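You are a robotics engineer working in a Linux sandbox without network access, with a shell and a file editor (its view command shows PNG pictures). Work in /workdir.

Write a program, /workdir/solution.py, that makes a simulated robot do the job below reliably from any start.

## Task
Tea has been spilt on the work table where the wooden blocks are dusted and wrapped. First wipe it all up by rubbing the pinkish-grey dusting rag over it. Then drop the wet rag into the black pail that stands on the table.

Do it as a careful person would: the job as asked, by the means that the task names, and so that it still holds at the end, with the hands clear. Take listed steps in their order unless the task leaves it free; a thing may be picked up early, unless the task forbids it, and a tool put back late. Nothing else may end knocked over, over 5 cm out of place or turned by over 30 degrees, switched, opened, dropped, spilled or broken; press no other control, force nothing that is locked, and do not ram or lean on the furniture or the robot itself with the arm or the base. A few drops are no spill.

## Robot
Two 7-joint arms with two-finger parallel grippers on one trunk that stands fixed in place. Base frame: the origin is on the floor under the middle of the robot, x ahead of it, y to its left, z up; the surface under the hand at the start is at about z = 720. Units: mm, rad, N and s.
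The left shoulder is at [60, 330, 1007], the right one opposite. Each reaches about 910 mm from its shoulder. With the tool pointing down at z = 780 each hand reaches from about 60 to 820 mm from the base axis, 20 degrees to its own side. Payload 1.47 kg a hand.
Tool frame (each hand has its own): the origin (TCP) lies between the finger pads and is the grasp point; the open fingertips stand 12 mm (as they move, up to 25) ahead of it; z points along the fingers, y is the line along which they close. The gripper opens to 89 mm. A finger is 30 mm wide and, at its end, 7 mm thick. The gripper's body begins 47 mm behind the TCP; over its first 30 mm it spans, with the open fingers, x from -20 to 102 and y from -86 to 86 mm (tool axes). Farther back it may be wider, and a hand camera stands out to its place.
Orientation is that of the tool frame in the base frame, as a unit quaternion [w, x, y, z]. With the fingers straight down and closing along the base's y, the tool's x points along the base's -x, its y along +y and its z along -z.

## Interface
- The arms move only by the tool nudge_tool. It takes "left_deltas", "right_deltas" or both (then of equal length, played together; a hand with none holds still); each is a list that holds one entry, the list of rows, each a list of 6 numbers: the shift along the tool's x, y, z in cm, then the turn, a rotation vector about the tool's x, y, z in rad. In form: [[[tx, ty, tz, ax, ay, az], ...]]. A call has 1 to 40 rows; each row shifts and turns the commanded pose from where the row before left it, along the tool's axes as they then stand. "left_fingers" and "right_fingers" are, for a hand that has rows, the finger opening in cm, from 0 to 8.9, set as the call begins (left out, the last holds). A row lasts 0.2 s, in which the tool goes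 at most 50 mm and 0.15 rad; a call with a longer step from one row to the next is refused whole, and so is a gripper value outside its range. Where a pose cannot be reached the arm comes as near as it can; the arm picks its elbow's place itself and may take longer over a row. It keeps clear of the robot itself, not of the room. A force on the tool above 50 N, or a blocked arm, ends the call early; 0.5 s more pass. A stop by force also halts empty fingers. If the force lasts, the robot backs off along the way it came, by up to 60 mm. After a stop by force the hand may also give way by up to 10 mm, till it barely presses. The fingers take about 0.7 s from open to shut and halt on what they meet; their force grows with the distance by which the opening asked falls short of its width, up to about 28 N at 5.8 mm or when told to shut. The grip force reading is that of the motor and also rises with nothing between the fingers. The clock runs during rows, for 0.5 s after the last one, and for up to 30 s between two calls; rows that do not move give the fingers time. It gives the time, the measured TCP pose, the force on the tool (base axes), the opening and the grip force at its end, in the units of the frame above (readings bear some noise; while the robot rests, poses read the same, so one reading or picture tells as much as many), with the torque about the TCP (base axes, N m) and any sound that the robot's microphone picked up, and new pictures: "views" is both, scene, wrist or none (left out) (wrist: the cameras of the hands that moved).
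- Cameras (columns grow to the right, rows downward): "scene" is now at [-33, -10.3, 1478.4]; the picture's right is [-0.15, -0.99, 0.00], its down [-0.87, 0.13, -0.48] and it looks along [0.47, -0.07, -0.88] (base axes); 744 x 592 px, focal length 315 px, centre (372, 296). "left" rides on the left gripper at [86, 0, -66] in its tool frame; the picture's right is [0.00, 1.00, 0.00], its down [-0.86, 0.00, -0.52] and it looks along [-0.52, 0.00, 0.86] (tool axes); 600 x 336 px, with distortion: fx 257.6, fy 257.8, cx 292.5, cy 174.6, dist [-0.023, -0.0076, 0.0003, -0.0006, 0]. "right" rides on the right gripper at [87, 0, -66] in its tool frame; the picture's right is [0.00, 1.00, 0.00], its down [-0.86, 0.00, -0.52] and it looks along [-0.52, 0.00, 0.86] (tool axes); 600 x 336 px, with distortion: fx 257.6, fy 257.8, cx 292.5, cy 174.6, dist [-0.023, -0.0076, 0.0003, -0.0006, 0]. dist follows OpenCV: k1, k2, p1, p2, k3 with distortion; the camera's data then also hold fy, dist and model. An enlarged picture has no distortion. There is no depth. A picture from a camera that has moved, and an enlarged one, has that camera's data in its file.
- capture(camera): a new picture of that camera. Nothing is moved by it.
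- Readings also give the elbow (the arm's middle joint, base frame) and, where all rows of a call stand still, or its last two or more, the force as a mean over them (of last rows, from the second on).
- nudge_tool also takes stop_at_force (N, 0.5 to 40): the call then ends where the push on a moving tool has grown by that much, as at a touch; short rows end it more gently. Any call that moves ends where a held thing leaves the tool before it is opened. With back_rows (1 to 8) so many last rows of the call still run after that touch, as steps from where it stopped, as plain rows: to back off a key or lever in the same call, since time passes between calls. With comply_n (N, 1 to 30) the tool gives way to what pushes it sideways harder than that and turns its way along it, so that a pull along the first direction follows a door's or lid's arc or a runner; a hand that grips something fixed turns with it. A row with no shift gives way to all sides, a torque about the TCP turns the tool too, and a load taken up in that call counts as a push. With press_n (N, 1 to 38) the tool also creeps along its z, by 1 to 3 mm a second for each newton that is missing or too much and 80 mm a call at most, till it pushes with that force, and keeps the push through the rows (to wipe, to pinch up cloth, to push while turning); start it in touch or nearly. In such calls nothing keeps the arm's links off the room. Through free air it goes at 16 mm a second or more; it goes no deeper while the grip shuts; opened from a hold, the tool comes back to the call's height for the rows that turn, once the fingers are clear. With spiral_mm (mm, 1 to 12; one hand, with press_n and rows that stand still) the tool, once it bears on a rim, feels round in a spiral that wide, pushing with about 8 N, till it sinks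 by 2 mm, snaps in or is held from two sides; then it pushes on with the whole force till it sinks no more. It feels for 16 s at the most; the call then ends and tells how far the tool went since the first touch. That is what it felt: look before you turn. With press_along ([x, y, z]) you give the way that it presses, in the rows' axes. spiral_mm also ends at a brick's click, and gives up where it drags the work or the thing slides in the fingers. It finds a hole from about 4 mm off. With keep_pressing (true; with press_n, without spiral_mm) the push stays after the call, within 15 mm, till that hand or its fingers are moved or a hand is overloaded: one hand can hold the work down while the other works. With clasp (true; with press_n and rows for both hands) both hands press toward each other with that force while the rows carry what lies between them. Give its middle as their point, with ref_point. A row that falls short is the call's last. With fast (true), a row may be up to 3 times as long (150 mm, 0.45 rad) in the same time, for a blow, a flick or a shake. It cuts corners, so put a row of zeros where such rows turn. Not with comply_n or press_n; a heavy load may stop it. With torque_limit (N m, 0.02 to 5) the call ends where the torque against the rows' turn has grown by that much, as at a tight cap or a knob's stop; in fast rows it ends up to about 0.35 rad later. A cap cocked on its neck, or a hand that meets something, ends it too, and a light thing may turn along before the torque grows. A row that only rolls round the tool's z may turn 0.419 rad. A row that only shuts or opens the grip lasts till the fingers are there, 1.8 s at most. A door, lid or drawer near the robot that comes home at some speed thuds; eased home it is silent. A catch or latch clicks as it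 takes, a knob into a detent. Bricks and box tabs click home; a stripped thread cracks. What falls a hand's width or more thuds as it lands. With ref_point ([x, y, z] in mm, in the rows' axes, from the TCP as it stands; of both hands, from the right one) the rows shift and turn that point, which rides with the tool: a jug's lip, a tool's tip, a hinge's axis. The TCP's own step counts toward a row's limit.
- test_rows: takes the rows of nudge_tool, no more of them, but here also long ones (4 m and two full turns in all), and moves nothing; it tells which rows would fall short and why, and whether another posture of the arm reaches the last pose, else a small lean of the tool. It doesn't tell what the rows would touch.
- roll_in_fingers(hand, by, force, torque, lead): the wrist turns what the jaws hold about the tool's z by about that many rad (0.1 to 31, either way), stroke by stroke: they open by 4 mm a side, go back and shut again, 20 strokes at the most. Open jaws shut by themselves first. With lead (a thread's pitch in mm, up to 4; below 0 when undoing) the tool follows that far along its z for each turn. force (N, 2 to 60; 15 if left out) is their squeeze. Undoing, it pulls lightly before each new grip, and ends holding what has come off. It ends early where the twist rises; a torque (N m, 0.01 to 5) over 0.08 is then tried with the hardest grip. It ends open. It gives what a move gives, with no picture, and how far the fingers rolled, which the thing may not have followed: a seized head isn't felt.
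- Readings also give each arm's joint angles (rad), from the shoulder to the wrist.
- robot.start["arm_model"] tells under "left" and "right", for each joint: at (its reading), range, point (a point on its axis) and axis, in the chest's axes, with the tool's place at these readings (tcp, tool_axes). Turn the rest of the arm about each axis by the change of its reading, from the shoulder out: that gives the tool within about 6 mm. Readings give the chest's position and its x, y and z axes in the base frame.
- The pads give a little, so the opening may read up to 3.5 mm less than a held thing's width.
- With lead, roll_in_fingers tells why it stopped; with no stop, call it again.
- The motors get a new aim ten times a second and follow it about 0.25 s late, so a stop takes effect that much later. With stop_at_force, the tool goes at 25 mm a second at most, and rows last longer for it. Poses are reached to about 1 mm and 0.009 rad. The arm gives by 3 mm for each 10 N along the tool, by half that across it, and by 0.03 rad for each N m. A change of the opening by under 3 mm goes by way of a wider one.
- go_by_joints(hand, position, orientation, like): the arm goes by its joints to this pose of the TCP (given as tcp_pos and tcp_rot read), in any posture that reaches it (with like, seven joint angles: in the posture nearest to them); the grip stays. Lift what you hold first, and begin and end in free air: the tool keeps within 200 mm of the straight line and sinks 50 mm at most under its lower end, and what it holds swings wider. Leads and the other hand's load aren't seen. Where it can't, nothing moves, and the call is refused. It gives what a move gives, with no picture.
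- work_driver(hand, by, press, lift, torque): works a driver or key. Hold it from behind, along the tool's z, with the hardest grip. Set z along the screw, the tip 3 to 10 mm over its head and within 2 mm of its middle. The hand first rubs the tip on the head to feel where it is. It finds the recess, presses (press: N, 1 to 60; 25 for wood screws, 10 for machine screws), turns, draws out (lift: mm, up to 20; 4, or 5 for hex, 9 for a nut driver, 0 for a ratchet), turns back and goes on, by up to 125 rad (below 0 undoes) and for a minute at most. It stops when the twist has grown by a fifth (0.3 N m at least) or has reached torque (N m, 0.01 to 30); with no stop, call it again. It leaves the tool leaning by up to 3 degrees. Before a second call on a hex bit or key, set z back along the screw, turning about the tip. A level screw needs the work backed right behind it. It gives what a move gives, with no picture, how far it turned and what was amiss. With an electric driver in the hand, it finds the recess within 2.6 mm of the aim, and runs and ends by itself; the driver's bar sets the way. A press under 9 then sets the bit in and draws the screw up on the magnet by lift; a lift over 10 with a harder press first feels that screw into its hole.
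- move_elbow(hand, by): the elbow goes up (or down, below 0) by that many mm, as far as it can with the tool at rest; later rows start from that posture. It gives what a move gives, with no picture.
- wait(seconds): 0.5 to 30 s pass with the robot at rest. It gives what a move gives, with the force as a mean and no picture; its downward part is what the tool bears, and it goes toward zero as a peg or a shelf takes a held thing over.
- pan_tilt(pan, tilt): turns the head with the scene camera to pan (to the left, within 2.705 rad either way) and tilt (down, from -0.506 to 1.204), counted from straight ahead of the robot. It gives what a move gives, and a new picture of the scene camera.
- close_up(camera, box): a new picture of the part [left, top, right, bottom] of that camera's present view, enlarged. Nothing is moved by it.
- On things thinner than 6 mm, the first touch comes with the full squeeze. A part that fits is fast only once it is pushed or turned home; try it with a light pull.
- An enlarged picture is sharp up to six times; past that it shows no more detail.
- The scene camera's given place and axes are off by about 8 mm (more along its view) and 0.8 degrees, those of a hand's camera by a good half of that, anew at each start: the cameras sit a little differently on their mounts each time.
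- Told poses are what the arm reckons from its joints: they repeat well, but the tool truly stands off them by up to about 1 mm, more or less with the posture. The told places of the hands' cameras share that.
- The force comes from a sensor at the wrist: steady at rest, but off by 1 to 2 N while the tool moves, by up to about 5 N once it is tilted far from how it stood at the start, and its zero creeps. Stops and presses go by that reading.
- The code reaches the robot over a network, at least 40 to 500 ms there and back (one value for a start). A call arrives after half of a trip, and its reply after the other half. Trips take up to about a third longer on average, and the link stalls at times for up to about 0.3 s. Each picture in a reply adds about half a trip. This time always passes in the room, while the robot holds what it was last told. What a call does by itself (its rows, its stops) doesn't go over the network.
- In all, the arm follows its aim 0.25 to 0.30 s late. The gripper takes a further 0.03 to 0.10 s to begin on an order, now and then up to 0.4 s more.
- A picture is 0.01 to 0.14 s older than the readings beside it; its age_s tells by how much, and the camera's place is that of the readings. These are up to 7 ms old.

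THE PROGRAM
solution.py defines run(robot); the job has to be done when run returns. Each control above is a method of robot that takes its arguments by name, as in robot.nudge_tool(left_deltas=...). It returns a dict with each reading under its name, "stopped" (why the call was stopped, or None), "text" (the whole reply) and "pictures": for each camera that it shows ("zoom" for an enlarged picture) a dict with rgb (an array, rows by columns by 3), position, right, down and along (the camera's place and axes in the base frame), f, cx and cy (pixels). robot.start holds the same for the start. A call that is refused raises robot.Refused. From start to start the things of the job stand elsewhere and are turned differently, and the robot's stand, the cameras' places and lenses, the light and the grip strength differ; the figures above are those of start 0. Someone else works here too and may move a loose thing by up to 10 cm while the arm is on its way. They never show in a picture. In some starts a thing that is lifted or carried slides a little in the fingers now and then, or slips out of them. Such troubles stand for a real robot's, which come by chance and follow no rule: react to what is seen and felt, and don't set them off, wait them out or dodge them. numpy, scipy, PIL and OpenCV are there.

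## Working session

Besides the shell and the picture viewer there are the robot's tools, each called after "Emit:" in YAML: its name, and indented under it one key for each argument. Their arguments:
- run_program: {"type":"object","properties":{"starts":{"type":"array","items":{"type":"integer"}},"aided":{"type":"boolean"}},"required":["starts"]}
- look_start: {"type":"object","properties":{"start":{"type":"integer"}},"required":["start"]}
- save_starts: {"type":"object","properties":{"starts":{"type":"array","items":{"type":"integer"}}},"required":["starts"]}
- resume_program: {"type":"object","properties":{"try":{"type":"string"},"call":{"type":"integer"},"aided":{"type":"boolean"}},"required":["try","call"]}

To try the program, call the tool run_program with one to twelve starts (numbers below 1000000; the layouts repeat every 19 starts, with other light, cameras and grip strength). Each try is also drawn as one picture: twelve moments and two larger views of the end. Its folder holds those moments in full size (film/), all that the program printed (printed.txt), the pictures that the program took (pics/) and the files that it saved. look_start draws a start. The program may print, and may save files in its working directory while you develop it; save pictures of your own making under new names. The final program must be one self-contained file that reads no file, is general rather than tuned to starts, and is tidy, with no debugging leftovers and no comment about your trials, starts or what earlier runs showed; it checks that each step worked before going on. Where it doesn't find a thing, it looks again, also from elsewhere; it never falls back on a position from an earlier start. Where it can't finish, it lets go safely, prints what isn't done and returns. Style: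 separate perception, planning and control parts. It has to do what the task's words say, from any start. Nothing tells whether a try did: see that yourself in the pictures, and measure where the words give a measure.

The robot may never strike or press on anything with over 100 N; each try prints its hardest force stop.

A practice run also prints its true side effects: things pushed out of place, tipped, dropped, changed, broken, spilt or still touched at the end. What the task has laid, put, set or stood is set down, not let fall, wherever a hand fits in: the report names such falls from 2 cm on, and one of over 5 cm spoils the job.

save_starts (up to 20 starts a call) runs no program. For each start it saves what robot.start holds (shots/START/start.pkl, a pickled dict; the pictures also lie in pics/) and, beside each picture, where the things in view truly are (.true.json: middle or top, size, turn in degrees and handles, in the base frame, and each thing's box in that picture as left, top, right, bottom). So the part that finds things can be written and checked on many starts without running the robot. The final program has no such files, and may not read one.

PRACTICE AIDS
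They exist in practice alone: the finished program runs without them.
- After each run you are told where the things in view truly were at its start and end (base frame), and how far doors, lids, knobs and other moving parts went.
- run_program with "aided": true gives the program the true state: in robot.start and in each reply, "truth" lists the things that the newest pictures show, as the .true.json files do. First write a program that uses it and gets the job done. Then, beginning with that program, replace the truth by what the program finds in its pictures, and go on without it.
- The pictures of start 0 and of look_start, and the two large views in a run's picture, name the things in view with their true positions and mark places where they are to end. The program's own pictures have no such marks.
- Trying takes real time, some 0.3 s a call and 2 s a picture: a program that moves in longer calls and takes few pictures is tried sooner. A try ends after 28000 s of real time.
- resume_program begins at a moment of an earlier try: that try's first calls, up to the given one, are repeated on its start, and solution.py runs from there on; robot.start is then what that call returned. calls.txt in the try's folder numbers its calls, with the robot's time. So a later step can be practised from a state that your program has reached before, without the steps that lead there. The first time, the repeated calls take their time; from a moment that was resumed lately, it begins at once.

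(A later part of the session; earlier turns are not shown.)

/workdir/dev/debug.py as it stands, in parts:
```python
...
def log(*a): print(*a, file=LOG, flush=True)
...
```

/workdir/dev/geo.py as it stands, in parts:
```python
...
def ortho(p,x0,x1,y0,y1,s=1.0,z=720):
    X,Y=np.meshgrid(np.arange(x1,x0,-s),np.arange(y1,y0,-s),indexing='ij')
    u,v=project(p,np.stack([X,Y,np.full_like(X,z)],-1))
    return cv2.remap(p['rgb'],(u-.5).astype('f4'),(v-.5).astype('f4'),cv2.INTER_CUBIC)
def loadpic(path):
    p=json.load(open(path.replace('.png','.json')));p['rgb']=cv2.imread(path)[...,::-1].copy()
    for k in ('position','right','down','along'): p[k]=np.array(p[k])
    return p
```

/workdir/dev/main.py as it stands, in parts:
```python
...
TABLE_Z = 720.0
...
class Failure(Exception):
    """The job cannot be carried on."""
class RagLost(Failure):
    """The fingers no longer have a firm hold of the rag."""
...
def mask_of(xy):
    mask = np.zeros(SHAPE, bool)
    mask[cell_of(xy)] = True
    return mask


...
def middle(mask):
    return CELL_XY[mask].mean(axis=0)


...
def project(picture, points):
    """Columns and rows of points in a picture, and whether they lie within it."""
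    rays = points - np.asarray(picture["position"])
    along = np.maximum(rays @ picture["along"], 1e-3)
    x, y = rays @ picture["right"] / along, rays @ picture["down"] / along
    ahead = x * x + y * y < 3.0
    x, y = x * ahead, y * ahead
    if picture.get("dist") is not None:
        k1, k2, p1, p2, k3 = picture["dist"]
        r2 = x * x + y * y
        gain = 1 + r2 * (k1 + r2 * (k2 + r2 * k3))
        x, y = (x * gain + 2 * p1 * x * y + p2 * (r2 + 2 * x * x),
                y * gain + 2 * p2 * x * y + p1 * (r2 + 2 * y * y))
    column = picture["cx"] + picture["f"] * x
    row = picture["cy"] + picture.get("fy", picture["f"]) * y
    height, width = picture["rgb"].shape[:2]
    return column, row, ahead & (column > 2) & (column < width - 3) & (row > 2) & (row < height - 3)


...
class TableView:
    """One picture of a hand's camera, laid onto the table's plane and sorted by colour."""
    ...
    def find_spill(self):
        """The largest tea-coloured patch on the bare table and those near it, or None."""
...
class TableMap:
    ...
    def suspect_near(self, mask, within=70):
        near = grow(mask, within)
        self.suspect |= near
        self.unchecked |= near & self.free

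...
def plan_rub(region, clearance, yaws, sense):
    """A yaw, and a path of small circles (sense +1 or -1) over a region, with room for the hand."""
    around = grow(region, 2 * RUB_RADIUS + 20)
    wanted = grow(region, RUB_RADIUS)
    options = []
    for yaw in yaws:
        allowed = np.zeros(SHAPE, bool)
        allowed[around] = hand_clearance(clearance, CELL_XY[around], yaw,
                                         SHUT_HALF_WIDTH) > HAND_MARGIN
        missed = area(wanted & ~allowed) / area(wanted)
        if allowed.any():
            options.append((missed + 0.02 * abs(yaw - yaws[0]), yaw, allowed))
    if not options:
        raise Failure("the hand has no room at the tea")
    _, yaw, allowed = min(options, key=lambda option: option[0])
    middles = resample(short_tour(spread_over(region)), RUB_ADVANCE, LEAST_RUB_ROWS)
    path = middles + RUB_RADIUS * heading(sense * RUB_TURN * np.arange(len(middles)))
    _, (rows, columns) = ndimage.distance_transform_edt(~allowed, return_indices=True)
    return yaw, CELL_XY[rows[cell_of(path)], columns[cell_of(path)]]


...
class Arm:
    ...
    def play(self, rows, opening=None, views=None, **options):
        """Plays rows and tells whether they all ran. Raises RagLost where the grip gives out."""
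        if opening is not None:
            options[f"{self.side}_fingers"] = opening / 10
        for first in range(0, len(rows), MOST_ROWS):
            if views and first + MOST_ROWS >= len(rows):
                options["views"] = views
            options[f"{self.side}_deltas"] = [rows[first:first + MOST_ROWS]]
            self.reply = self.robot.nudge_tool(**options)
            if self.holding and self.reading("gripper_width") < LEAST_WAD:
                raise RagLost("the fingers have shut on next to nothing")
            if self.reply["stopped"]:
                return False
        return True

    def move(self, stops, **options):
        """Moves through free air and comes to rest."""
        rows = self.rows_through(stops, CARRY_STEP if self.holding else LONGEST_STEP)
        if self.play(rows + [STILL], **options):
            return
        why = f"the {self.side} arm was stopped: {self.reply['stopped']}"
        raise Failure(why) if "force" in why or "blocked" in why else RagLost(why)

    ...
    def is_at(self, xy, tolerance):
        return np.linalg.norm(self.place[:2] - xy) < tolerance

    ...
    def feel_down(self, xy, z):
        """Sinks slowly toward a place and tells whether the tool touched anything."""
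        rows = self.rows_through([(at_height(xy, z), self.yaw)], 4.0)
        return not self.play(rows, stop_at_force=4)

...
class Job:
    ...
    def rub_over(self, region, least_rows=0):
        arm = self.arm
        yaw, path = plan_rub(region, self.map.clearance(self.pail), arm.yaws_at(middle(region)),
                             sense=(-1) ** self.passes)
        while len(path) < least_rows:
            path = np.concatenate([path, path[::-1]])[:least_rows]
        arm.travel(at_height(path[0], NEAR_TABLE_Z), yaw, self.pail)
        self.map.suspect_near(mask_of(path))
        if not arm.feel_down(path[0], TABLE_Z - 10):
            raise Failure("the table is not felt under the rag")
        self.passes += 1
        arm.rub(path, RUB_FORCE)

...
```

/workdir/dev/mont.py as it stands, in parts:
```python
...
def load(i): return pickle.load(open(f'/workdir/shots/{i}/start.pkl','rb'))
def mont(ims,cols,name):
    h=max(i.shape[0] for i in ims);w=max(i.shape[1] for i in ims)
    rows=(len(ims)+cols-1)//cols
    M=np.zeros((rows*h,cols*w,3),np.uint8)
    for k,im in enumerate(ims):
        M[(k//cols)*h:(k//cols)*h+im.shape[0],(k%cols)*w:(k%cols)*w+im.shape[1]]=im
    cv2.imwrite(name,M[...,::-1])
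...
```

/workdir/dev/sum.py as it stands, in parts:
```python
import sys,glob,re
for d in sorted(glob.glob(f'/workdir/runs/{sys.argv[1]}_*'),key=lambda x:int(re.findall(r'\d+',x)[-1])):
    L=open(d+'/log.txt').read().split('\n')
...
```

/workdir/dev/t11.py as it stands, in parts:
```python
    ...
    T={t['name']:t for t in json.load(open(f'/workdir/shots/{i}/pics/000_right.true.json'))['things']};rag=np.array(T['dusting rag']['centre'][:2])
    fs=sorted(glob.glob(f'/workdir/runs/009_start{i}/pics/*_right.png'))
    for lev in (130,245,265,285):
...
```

View /workdir/dev/o.png

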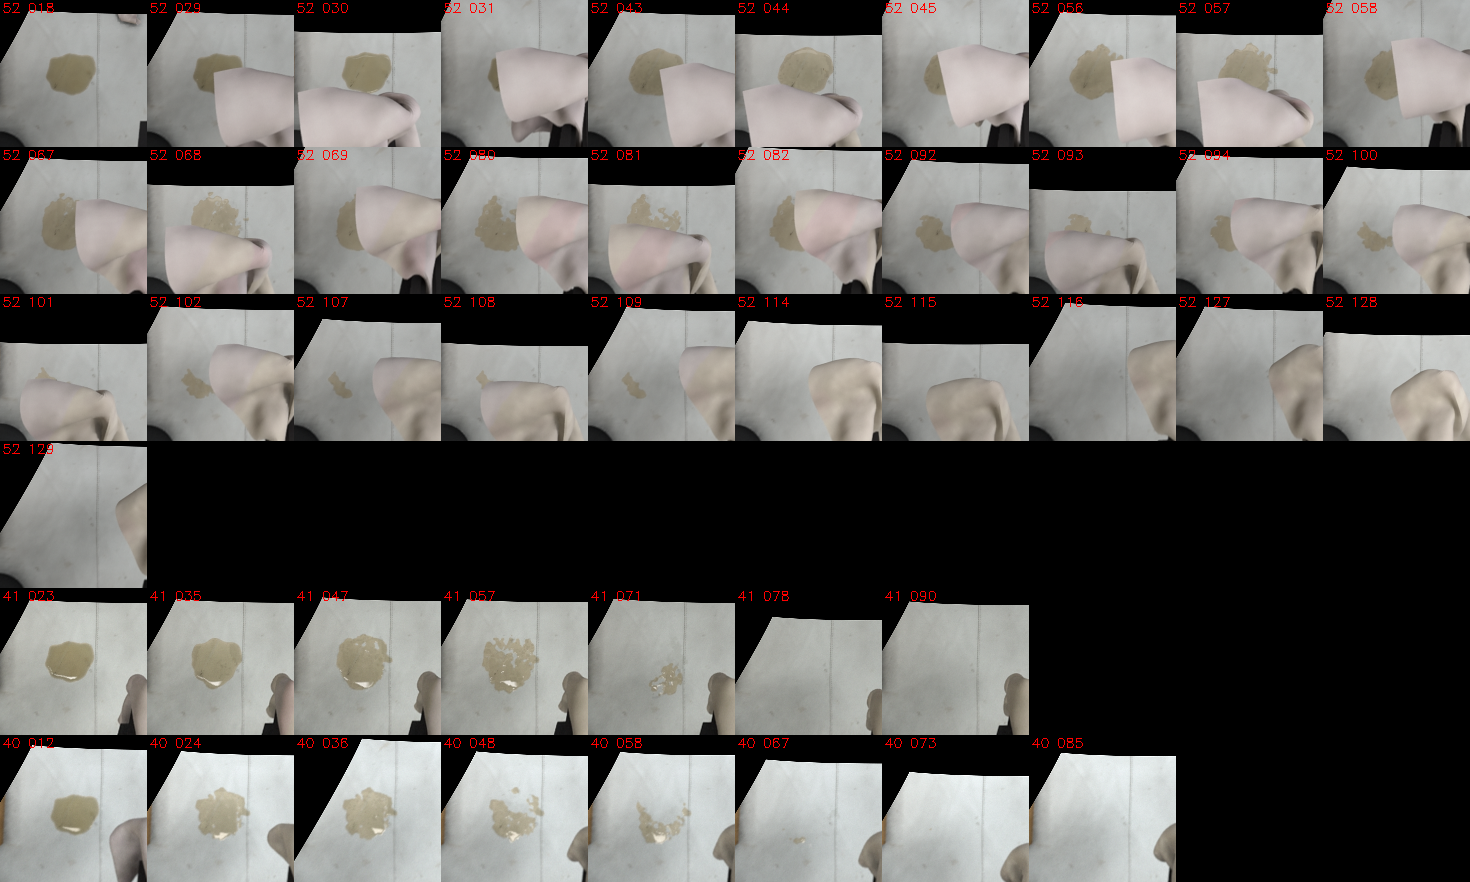

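View /workdir/runs/014_start42/film.png

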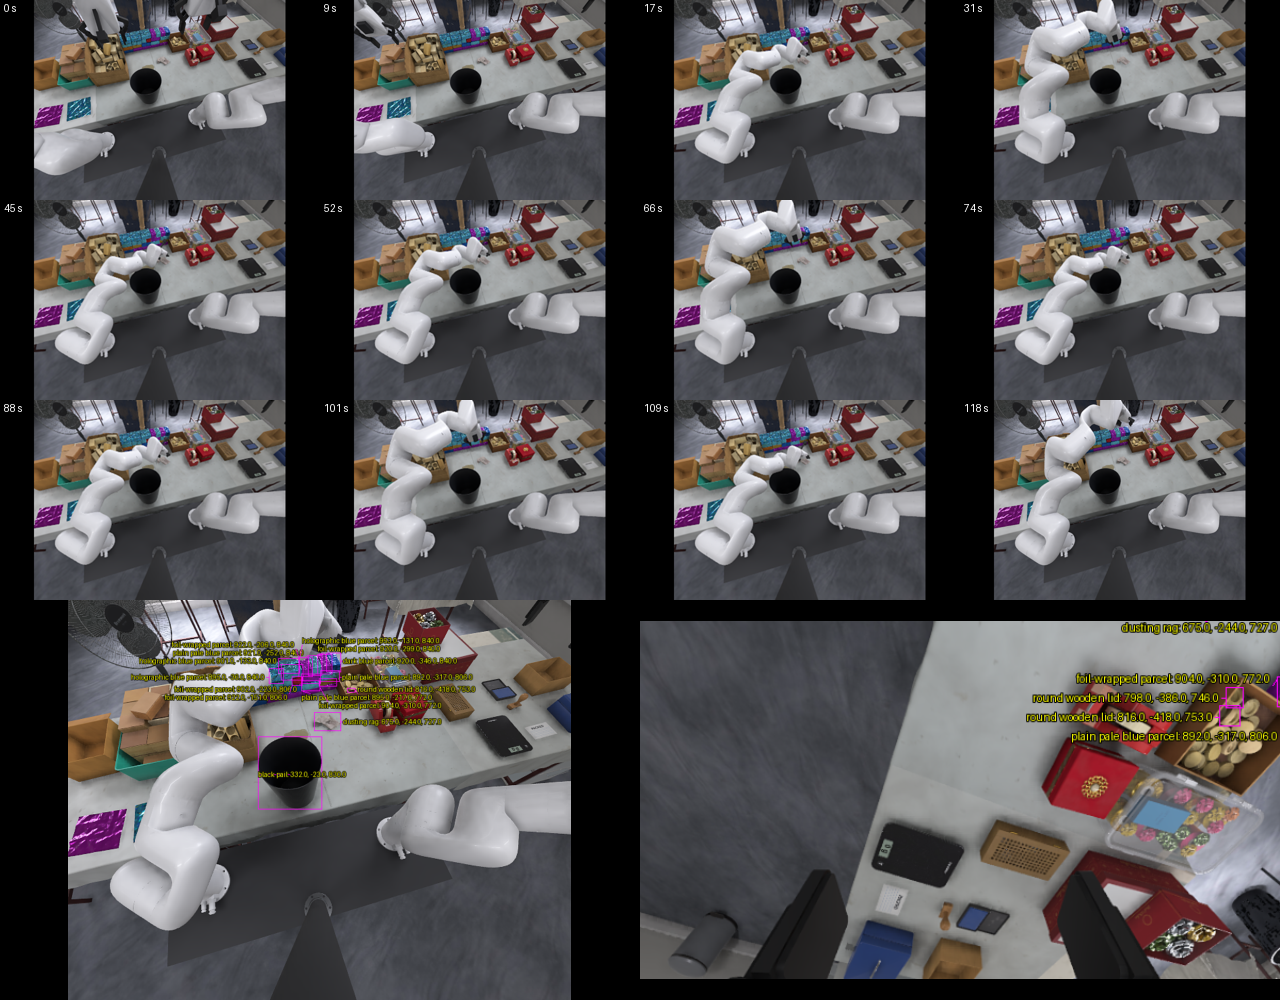

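```bash
cd /workdir/dev && grep -lE "leant|hardest|blocked|short" ../runs/0{07,09,10,14}*/log.txt; tail -3 ../runs/014_start42/log.txt | cut -c1-420; grep -ohE "hardest press[^']*" ../runs/014_start42/log.txt | sort | uniq -c; cat ../runs/0{09,10,14}*/log.txt | grep -oE "\['[^]]*\]$" | sed -E 's/[0-9]+/N/g' | sort | uniq -c | sort -rn | cut -c1-260 | head -12; grep -E "RAG|STAY| r (6|25) " -A0 ../runs/010_start35/log.txt | cut -c1-130 | tail -5
```

```text
../runs/007_start13/log.txt
../runs/014_start42/log.txt
  t 113.5 l 2 [690.2, -253.9, 788.9] F [0.0, 0.2, -0.1] w 0.0 20.6 q7 0.073 el [284.0, 135.0, 1020.2]   ['hardest press of base, trunk or arm so far: 59 N', 'stops so far: 12']
  t 115.9 l 5 [690.3, -253.9, 789.2] F [0.0, 0.2, -0.3] w 79.5 0.0 q7 0.073 el [284.0, 135.0, 1020.9]   ['hardest press of base, trunk or arm so far: 59 N', 'stops so far: 12']
  t 118.1 l 36 [687.7, -252.6, 1058.9] F [-0.1, 0.1, 0.0] w 79.5 0.1 q7 0.005 el [270.1, 138.2, 1095.0]   ['hardest press of base, trunk or arm so far: 59 N', 'stops so far: 12']
      1 hardest press of base, trunk or arm so far: 56 N
     18 hardest press of base, trunk or arm so far: 58 N
     16 hardest press of base, trunk or arm so far: 59 N
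     21 ['hardest press of base, trunk or arm so far: N N', 'stops so far: N']
     14 ['the left forearm leant on something, up to N N', 'hardest press of base, trunk or arm so far: N N', 'stops so far: N']
      4 ['none']
      2 ['far']
      2 ['corner']
      1 ['soaked', 'ragoff']
      1 ['right', 'overpail']
      1 ['refuse']
      1 ['overtea']
      1 ['nospill']
      1 ['nopail']
      1 ['near']
--
STAYED True 6320.0 8940.0
  t 61.3 r 25 [802.0, -394.4, 750.4] F [-1.1, -0.9, 1.6] w 52.4 0.2 q7 -2.307 el [346.0, -381.9, 1070.1]  stopped in row 18 (right
STAYED True 5048.0 7832.0
  t 64.1 r 6 [802.4, -394.2, 750.3] F [-2.7, -1.0, 5.0] w 4.0 27.7 q7 -2.307 el [345.9, -382.0, 1069.0] P  
```

```bash
cd /workdir/dev && grep -E "leant|blocked|short" ../runs/007_start13/log.txt | cut -c1-330 | head -5; tail -4 ../runs/014_start42/calls.txt | cut -c1-400; cat ../runs/014_start42/printed.txt
python - <<'EOF'
# least gap between the forearm/wrist axis and the pail rim over the runs with the elbow-up posture
import glob,re,json,numpy as np
for d in sorted(glob.glob('/workdir/runs/009*')+glob.glob('/workdir/runs/01*')):
    i=int(d.split('start')[1])
    T={t['name']:t for t in json.load(open(f'/workdir/shots/{i}/pics/000_scene.true.json'))['things']};c=np.array(T['black pail']['centre'][:2])
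    a=np.linspace(0,6.28,60);rim=np.c_[c[0]+98*np.cos(a),c[1]+98*np.sin(a),940+0*a];best=(1e9,)
    for l in open(d+'/log.txt'):
        if not l.startswith('  t') or (' l ' in l[:14])!=(i==42): continue
        v=[np.array(eval(x)) for x in re.findall(r'\[[-0-9., ]+\]',l)];p,e=v[0],v[2];w=p+[0,0,270]
        pts=np.r_[np.linspace(e,w,20),np.linspace(w,p+[0,0,100],10)]
        if np.linalg.norm(p[:2]-c)<40: continue
        g=np.linalg.norm(pts[:,None]-rim,axis=-1).min();best=min(best,(round(g),tuple(p.round().tolist())))
    if best[0]<150: print(i,c,best)
EOF
```

```text
  t 357.9 r 32 [786.7, -311.4, 749.0] F [1.8, 1.9, 5.4] w 4.8 28.2 q7 2.786 P  ['the right upper arm leant on something, up to 6 N']
44 113.5 s nudge_tool
45 115.9 s nudge_tool
46 118.1 s nudge_tool
47 118.3 s capture
Stopped: the rag cannot be pinched.
Not done: the tea is not all wiped up and the rag is not in the pail.
13 [ 351. -112.] (123, (571.0, -130.0, 747.0))
23 [331. -28.] (141, (569.0, -47.0, 747.0))
32 [ 351. -112.] (85, (496.0, -223.0, 810.0))
33 [443.  55.] (130, (625.0, -82.0, 748.0))
35 [ 370. -121.] (143, (605.0, -175.0, 748.0))
37 [352.  99.] (68, (469.0, -19.0, 746.0))
42 [331. -28.] (85, (691.0, -252.0, 785.0))
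52 [443.  55.] (92, (600.0, -51.0, 748.0))
54 [ 370. -121.] (147, (634.0, -139.0, 747.0))
80 [331. -28.] (128, (556.0, -54.0, 748.0))
```

```bash
cd /workdir/dev && python - <<'EOF'
s=open('main.py').read()
def rep(a,b,n=1):
    global s
    assert s.count(a)==n,(s.count(a),a)
    s=s.replace(a,b)
rep('''        """Plays rows and tells whether they all ran. Raises RagLost where the grip gives out."""''',
    '''        """Plays rows and tells whether they ran unstopped. A lost grip or blocked arm raises."""''')
rep('''            if self.reply["stopped"]:
                return False
''','''            if "blocked" in (self.reply["stopped"] or ""):
                raise Failure(f"the {self.side} arm is blocked")
            if self.reply["stopped"]:
                return False
''')
rep('''raise Failure(why) if "force" in why or "blocked" in why else RagLost(why)''','''raise Failure(why) if "force" in why else RagLost(why)''')
rep('''        self.map.suspect_near(mask_of(path))
        if not arm.feel_down(path[0], TABLE_Z - 10):
            raise Failure("the table is not felt under the rag")
''','''        self.map.suspect_near(mask_of(path))
        if not (arm.is_at(path[0], 20) and arm.feel_down(path[0], TABLE_Z - 10)):
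            raise Failure("the rag does not get down to the tea")
''')
rep('''"""A yaw, and a path of small circles (sense +1 or -1) over a region, with room for the hand."""''',
    '''"""A yaw, and a path of small circles (sense 1 or -1) over a region, with room for the hand."""''')
open('main.py','w').write(s)
EOF
awk 'length>100{print FILENAME": "FNR}' main.py; python - <<'EOF'
import ast,re
s=open('/workdir/dev/main.py').read();t=ast.parse(s)
names=[n.name for n in ast.walk(t) if isinstance(n,(ast.FunctionDef,ast.ClassDef))]+[x.id for n in t.body if isinstance(n,ast.Assign) for x in n.targets]
print('unused:',[n for n in names if len(re.findall(r'\b'+n+r'\b',s))<2])
EOF
grep -nE "open\(|imwrite|truth|pickle|json" main.py; cp main.py ../solution.py; cp main.py main_v5.py; md5sum ../solution.py
```

```text
unused: ['run']
1582abb7bee746abf7c06fb0679abc96  ../solution.py
```

Emit:
run_program:
  starts: [1007,1008,1009,1010,1011,1012,1013,1014,1015,1016,1017,1018]

```text
start 1007: the program ran to its end; ended at 263 s after 51 calls; force stops 0; side effects: none; picture: runs/015_start1007/film.png
truly, at the start (base frame, mm): dusting rag middle [674.0, -344.0, 727.0], its own corners [[644.0, -391.0, 730.0], [621.0, -381.0, 722.0], [664.0, -323.0, 731.0], [651.0, -299.0, 721.0]], 32% lying open; black pail middle [386.0, 66.0, 830.0], turned 176.0 degrees
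truly, at the end (base frame, mm): dusting rag middle [393.0, 75.0, 731.0], its own corners [[397.0, 20.0, 733.0], [370.0, 16.0, 724.0], [385.0, 108.0, 739.0], [358.0, 72.0, 738.0]], 27% lying open; black pail middle [386.0, 66.0, 830.0], turned 176.0 degrees; tape strip middle [536.0, -585.0, 786.0], turned -91.0 degrees; tape strip middle [535.0, -636.0, 786.0], turned -91.0 degrees
truly, parts that move: tape roll turns from 0 (shut) to 360 (open) degrees: 0 at the start, 0 to 0 on the way, 0 at the end
Done: the tea is wiped up and the rag is in the pail.

start 1008: the program ran to its end; ended at 266 s after 51 calls; force stops 0; side effects: none; picture: runs/015_start1008/film.png
truly, at the start (base frame, mm): dusting rag middle [674.0, -294.0, 727.0], its own corners [[644.0, -341.0, 730.0], [621.0, -330.0, 722.0], [664.0, -273.0, 731.0], [651.0, -249.0, 721.0]], 32% lying open; black pail middle [389.0, 216.0, 830.0], turned -7.0 degrees; tape strip middle [536.0, -535.0, 786.0], turned -91.0 degrees; tape roll middle [610.0, -561.0, 782.0], turned to 0.0 degrees (shut 0.0, open 360.0); tape strip middle [536.0, -586.0, 786.0], turned -91.0 degrees; tape dispenser middle [616.0, -562.0, 756.0], turned -91.0 degrees; round wooden lid middle [798.0, -436.0, 746.0], turned -88.0 degrees; round wooden lid middle [782.0, -493.0, 749.0], turned -82.0 degrees
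truly, at the end (base frame, mm): dusting rag middle [394.0, 220.0, 733.0], its own corners [[402.0, 175.0, 742.0], [376.0, 170.0, 727.0], [377.0, 222.0, 732.0], [356.0, 248.0, 730.0]], 23% lying open; black pail middle [389.0, 216.0, 830.0], turned -7.0 degrees; tape strip middle [536.0, -586.0, 786.0], turned -91.0 degrees; tape strip middle [536.0, -535.0, 786.0], turned -91.0 degrees
truly, parts that move: tape roll turns from 0 (shut) to 360 (open) degrees: 0 at the start, 0 to 0 on the way, 0 at the end
Done: the tea is wiped up and the rag is in the pail.

start 1009: the program ran to its end; ended at 248 s after 50 calls; force stops 0; side effects: none; picture: runs/015_start1009/film.png
truly, at the start (base frame, mm): dusting rag middle [724.0, -294.0, 727.0], its own corners [[694.0, -341.0, 730.0], [671.0, -331.0, 722.0], [714.0, -273.0, 731.0], [701.0, -249.0, 721.0]], 32% lying open; black pail middle [423.0, 142.0, 830.0], turned 98.0 degrees
truly, at the end (base frame, mm): dusting rag middle [439.0, 156.0, 735.0], its own corners [[451.0, 112.0, 724.0], [412.0, 120.0, 724.0], [427.0, 157.0, 744.0], [404.0, 158.0, 724.0]], 20% lying open; black pail middle [423.0, 142.0, 830.0], turned 98.0 degrees
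truly, parts that move: tape roll turns from 0 (shut) to 360 (open) degrees: 0 at the start, 0 to 0 on the way, 0 at the end
Done: the tea is wiped up and the rag is in the pail.

start 1010: the program ran to its end; ended at 244 s after 50 calls; force stops 0; side effects: none; picture: runs/015_start1010/film.png
truly, at the start (base frame, mm): dusting rag middle [674.0, -294.0, 727.0], its own corners [[644.0, -341.0, 730.0], [621.0, -331.0, 722.0], [664.0, -273.0, 731.0], [651.0, -249.0, 721.0]], 32% lying open; black pail middle [325.0, 83.0, 830.0], turned -21.0 degrees
truly, at the end (base frame, mm): dusting rag middle [319.0, 74.0, 733.0], its own corners [[325.0, 27.0, 732.0], [295.0, 28.0, 725.0], [303.0, 75.0, 731.0], [281.0, 79.0, 730.0]], 23% lying open; black pail middle [325.0, 83.0, 830.0], turned -21.0 degrees; tape strip middle [535.0, -586.0, 786.0], turned -91.0 degrees; tape strip middle [536.0, -535.0, 786.0], turned -91.0 degrees
truly, parts that move: tape roll turns from 0 (shut) to 360 (open) degrees: 0 at the start, 0 to 0 on the way, 0 at the end
Done: the tea is wiped up and the rag is in the pail.

start 1011: the program ran to its end; ended at 245 s after 50 calls; force stops 0; side effects: none; picture: runs/015_start1011/film.png
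truly, at the start (base frame, mm): dusting rag middle [674.0, -244.0, 727.0], its own corners [[644.0, -291.0, 730.0], [621.0, -281.0, 722.0], [664.0, -223.0, 731.0], [651.0, -199.0, 721.0]], 32% lying open; black pail middle [331.0, -28.0, 830.0], turned 128.0 degrees
truly, at the end (base frame, mm): dusting rag middle [347.0, -14.0, 734.0], its own corners [[348.0, -64.0, 738.0], [323.0, -50.0, 732.0], [337.0, -18.0, 741.0], [313.0, -6.0, 724.0]], 22% lying open; black pail middle [331.0, -28.0, 830.0], turned 128.0 degrees; tape strip middle [535.0, -536.0, 786.0], turned -91.0 degrees; foil wrapping sheet middle [365.0, 530.0, 721.0], its own corners [[281.0, 615.0, 720.0], [291.0, 440.0, 723.0], [449.0, 445.0, 720.0], [440.0, 624.0, 720.0]], 100% lying open
truly, parts that move: tape roll turns from 0 (shut) to 360 (open) degrees: 0 at the start, 0 to 0 on the way, 0 at the end; near storage box clip turns from 0 (shut) to 70 (open) degrees: 0 at the start, 0 to 0 on the way, 0 at the end; gift box lid turns from 0 (shut) to 100 (open) degrees: -0 at the start, -0 to -0 on the way, -0 at the end
Done: the tea is wiped up and the rag is in the pail.

start 1012: the program ran to its end; ended at 266 s after 51 calls; force stops 0; side effects: none; picture: runs/015_start1012/film.png
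truly, at the start (base frame, mm): dusting rag middle [674.0, -294.0, 727.0], its own corners [[644.0, -341.0, 730.0], [621.0, -331.0, 722.0], [664.0, -273.0, 731.0], [651.0, -249.0, 721.0]], 32% lying open; black pail middle [385.0, 135.0, 830.0], turned -91.0 degrees
truly, at the end (base frame, mm): dusting rag middle [388.0, 148.0, 733.0], its own corners [[397.0, 94.0, 734.0], [358.0, 91.0, 725.0], [382.0, 198.0, 744.0], [365.0, 153.0, 739.0]], 27% lying open; black pail middle [385.0, 135.0, 830.0], turned -91.0 degrees; tape strip middle [535.0, -586.0, 786.0], turned -91.0 degrees; tape strip middle [536.0, -535.0, 786.0], turned -91.0 degrees
truly, parts that move: tape roll turns from 0 (shut) to 360 (open) degrees: 0 at the start, 0 to 0 on the way, 0 at the end
Done: the tea is wiped up and the rag is in the pail.

start 1013: the program ran to its end; ended at 272 s after 51 calls; force stops 0; side effects: none; picture: runs/015_start1013/film.png
truly, at the start (base frame, mm): dusting rag middle [674.0, -344.0, 727.0], its own corners [[644.0, -391.0, 730.0], [621.0, -381.0, 722.0], [664.0, -323.0, 731.0], [651.0, -299.0, 721.0]], 32% lying open; black pail middle [330.0, 10.0, 830.0], turned 143.0 degrees; wooden holder block middle [584.0, 35.0, 741.0], turned 0.0 degrees; wooden holder block middle [675.0, 45.0, 770.0], turned -174.0 degrees; wooden holder block middle [585.0, 175.0, 741.0], turned -82.0 degrees; wooden holder block middle [657.0, 93.0, 761.0], turned -167.0 degrees
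truly, at the end (base frame, mm): dusting rag middle [339.0, 8.0, 733.0], its own corners [[349.0, -42.0, 724.0], [330.0, -41.0, 726.0], [328.0, -2.0, 733.0], [307.0, 12.0, 724.0]], 22% lying open; black pail middle [330.0, 10.0, 830.0], turned 143.0 degrees; tape strip middle [536.0, -585.0, 786.0], turned -91.0 degrees; tape strip middle [535.0, -636.0, 786.0], turned -91.0 degrees; foil wrapping sheet middle [360.0, 650.0, 721.0], its own corners [[288.0, 745.0, 721.0], [275.0, 566.0, 720.0], [434.0, 555.0, 720.0], [445.0, 733.0, 721.0]], 100% lying open
truly, parts that move: tape roll turns from 0 (shut) to 360 (open) degrees: 0 at the start, 0 to 0 on the way, 0 at the end
Done: the tea is wiped up and the rag is in the pail.

start 1014: the program ran to its end; ended at 248 s after 50 calls; force stops 0; side effects: none; picture: runs/015_start1014/film.png
truly, at the start (base frame, mm): dusting rag middle [674.0, -344.0, 727.0], its own corners [[644.0, -391.0, 730.0], [621.0, -381.0, 722.0], [664.0, -323.0, 731.0], [651.0, -299.0, 721.0]], 32% lying open; black pail middle [362.0, 10.0, 830.0], turned 69.0 degrees
truly, at the end (base frame, mm): dusting rag middle [372.0, 4.0, 733.0], its own corners [[392.0, -43.0, 724.0], [344.0, -38.0, 725.0], [362.0, -2.0, 731.0], [337.0, 5.0, 733.0]], 21% lying open; black pail middle [362.0, 10.0, 830.0], turned 69.0 degrees; tape strip middle [536.0, -585.0, 786.0], turned -91.0 degrees; tape strip middle [535.0, -636.0, 786.0], turned -91.0 degrees
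truly, parts that move: tape roll turns from 0 (shut) to 360 (open) degrees: 0 at the start, 0 to 0 on the way, 0 at the end
Done: the tea is wiped up and the rag is in the pail.

start 1015: the program ran to its end; ended at 250 s after 50 calls; force stops 0; side effects: none; picture: runs/015_start1015/film.png
truly, at the start (base frame, mm): dusting rag middle [674.0, -294.0, 727.0], its own corners [[644.0, -341.0, 730.0], [621.0, -330.0, 722.0], [664.0, -273.0, 731.0], [651.0, -249.0, 721.0]], 32% lying open; black pail middle [332.0, 179.0, 830.0], turned 84.0 degrees
truly, at the end (base frame, mm): dusting rag middle [333.0, 189.0, 734.0], its own corners [[367.0, 146.0, 724.0], [322.0, 136.0, 726.0], [323.0, 193.0, 746.0], [310.0, 177.0, 731.0]], 22% lying open; black pail middle [332.0, 179.0, 830.0], turned 84.0 degrees; tape strip middle [536.0, -586.0, 786.0], turned -91.0 degrees; tape strip middle [536.0, -535.0, 786.0], turned -91.0 degrees
truly, parts that move: tape roll turns from 0 (shut) to 360 (open) degrees: 0 at the start, 0 to 0 on the way, 0 at the end
Done: the tea is wiped up and the rag is in the pail.

start 1016: the program ran to its end; ended at 228 s after 45 calls; force stops 0; side effects: none; picture: runs/015_start1016/film.png
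truly, at the start (base frame, mm): dusting rag middle [674.0, -344.0, 727.0], its own corners [[644.0, -391.0, 730.0], [621.0, -381.0, 722.0], [664.0, -323.0, 731.0], [651.0, -299.0, 721.0]], 32% lying open; black pail middle [343.0, 9.0, 830.0], turned -6.0 degrees
truly, at the end (base frame, mm): dusting rag middle [340.0, 16.0, 733.0], its own corners [[344.0, -34.0, 731.0], [322.0, -40.0, 730.0], [332.0, 37.0, 750.0], [310.0, 13.0, 730.0]], 26% lying open; black pail middle [343.0, 9.0, 830.0], turned -6.0 degrees; tape strip middle [536.0, -585.0, 786.0], turned -91.0 degrees
truly, parts that move: tape roll turns from 0 (shut) to 360 (open) degrees: 0 at the start, 0 to 0 on the way, 0 at the end
Done: the tea is wiped up and the rag is in the pail.

start 1017: the program ran to its end; ended at 249 s after 52 calls; force stops 0; side effects: none; picture: runs/015_start1017/film.png
truly, at the start (base frame, mm): dusting rag middle [674.0, -344.0, 727.0], its own corners [[644.0, -391.0, 730.0], [621.0, -381.0, 722.0], [664.0, -323.0, 731.0], [651.0, -299.0, 721.0]], 32% lying open; black pail middle [325.0, 37.0, 830.0], turned 154.0 degrees
truly, at the end (base frame, mm): dusting rag middle [326.0, 36.0, 733.0], its own corners [[313.0, -9.0, 743.0], [312.0, -13.0, 724.0], [314.0, 32.0, 738.0], [302.0, 31.0, 724.0]], 23% lying open; black pail middle [325.0, 37.0, 830.0], turned 154.0 degrees; tape strip middle [536.0, -585.0, 786.0], turned -91.0 degrees; tape strip middle [535.0, -636.0, 786.0], turned -91.0 degrees
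truly, parts that move: tape roll turns from 0 (shut) to 360 (open) degrees: 0 at the start, 0 to 0 on the way, 0 at the end; near storage box clip turns from 0 (shut) to 70 (open) degrees: 0 at the start, 0 to 0 on the way, 0 at the end
Done: the tea is wiped up and the rag is in the pail.

start 1018: the program ran to its end; ended at 251 s after 51 calls; force stops 0; side effects: none; picture: runs/015_start1018/film.png
truly, at the start (base frame, mm): dusting rag middle [674.0, -294.0, 727.0], its own corners [[644.0, -341.0, 730.0], [621.0, -331.0, 722.0], [664.0, -273.0, 731.0], [651.0, -249.0, 721.0]], 32% lying open; black pail middle [345.0, 88.0, 830.0], turned -107.0 degrees
truly, at the end (base frame, mm): dusting rag middle [343.0, 95.0, 732.0], its own corners [[346.0, 78.0, 749.0], [337.0, 35.0, 727.0], [332.0, 118.0, 737.0], [308.0, 86.0, 731.0]], 26% lying open; black pail middle [345.0, 88.0, 830.0], turned -107.0 degrees; tape strip middle [535.0, -586.0, 786.0], turned -91.0 degrees; tape strip middle [536.0, -535.0, 786.0], turned -91.0 degrees
truly, parts that move: tape roll turns from 0 (shut) to 360 (open) degrees: 0 at the start, 0 to 0 on the way, 0 at the end; near storage box clip turns from 0 (shut) to 70 (open) degrees: 0 at the start, 0 to 0 on the way, 0 at the end
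Done: the tea is wiped up and the rag is in the pail.
```

```bash
cd /workdir/dev && md5sum ../solution.py main.py && ls ../runs/015_start1007/film | tr '\n' ' ' && cat > ver.py <<'EOF'
import sys,glob,os
from main import *;from geo import loadpic,ortho;from mont import mont
ims=[];ends=[]
for d in sorted(glob.glob(f'/workdir/runs/{sys.argv[1]}_*')):
    fs=sorted(glob.glob(d+'/pics/*_right.png'));sp=middle(TableView(loadpic(fs[0])).find_spill())
    ins=[f for f in fs[1:] if os.path.exists(f.replace('right','scene')) and loadpic(f)['position'][2]<1075]
    n=lambda f:int(os.path.basename(f)[:3])
    k=len(ins)-1
    while n(ins[k])-n(ins[k-1])==1: k-=1
    for f in (ins[0],ins[k]):
        im=ortho(loadpic(f),sp[0]-150,sp[0]+150,sp[1]-150,sp[1]+150,1.25)[:240,:240].copy();cv2.putText(im,d.split('start')[1]+' '+str(n(f)),(2,14),0,.5,(255,0,0));ims.append(im)
    im=loadpic(fs[-1])['rgb'][:240,180:420];ims.append((255*(im/255.)**.6).astype('u1'))
    e=cv2.imread(d+'/film.png')[650:870,150:480,::-1].copy();cv2.putText(e,d.split('start')[1],(2,14),0,.5,(255,0,0));ends.append(cv2.resize(e,None,fx=1.2,fy=1.2))
mont(ims,6,'o.png');mont(ends,4,'o2.png')
EOF
python ver.py 015
```

```text
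1582abb7bee746abf7c06fb0679abc96  ../solution.py
1582abb7bee746abf7c06fb0679abc96  main.py
00_0s.png 01_16s.png 02_39s.png 03_62s.png 04_82s.png 05_106s.png 06_134s.png 07_157s.png 08_184s.png 09_232s.png 10_245s.png 11_263s.png 
```

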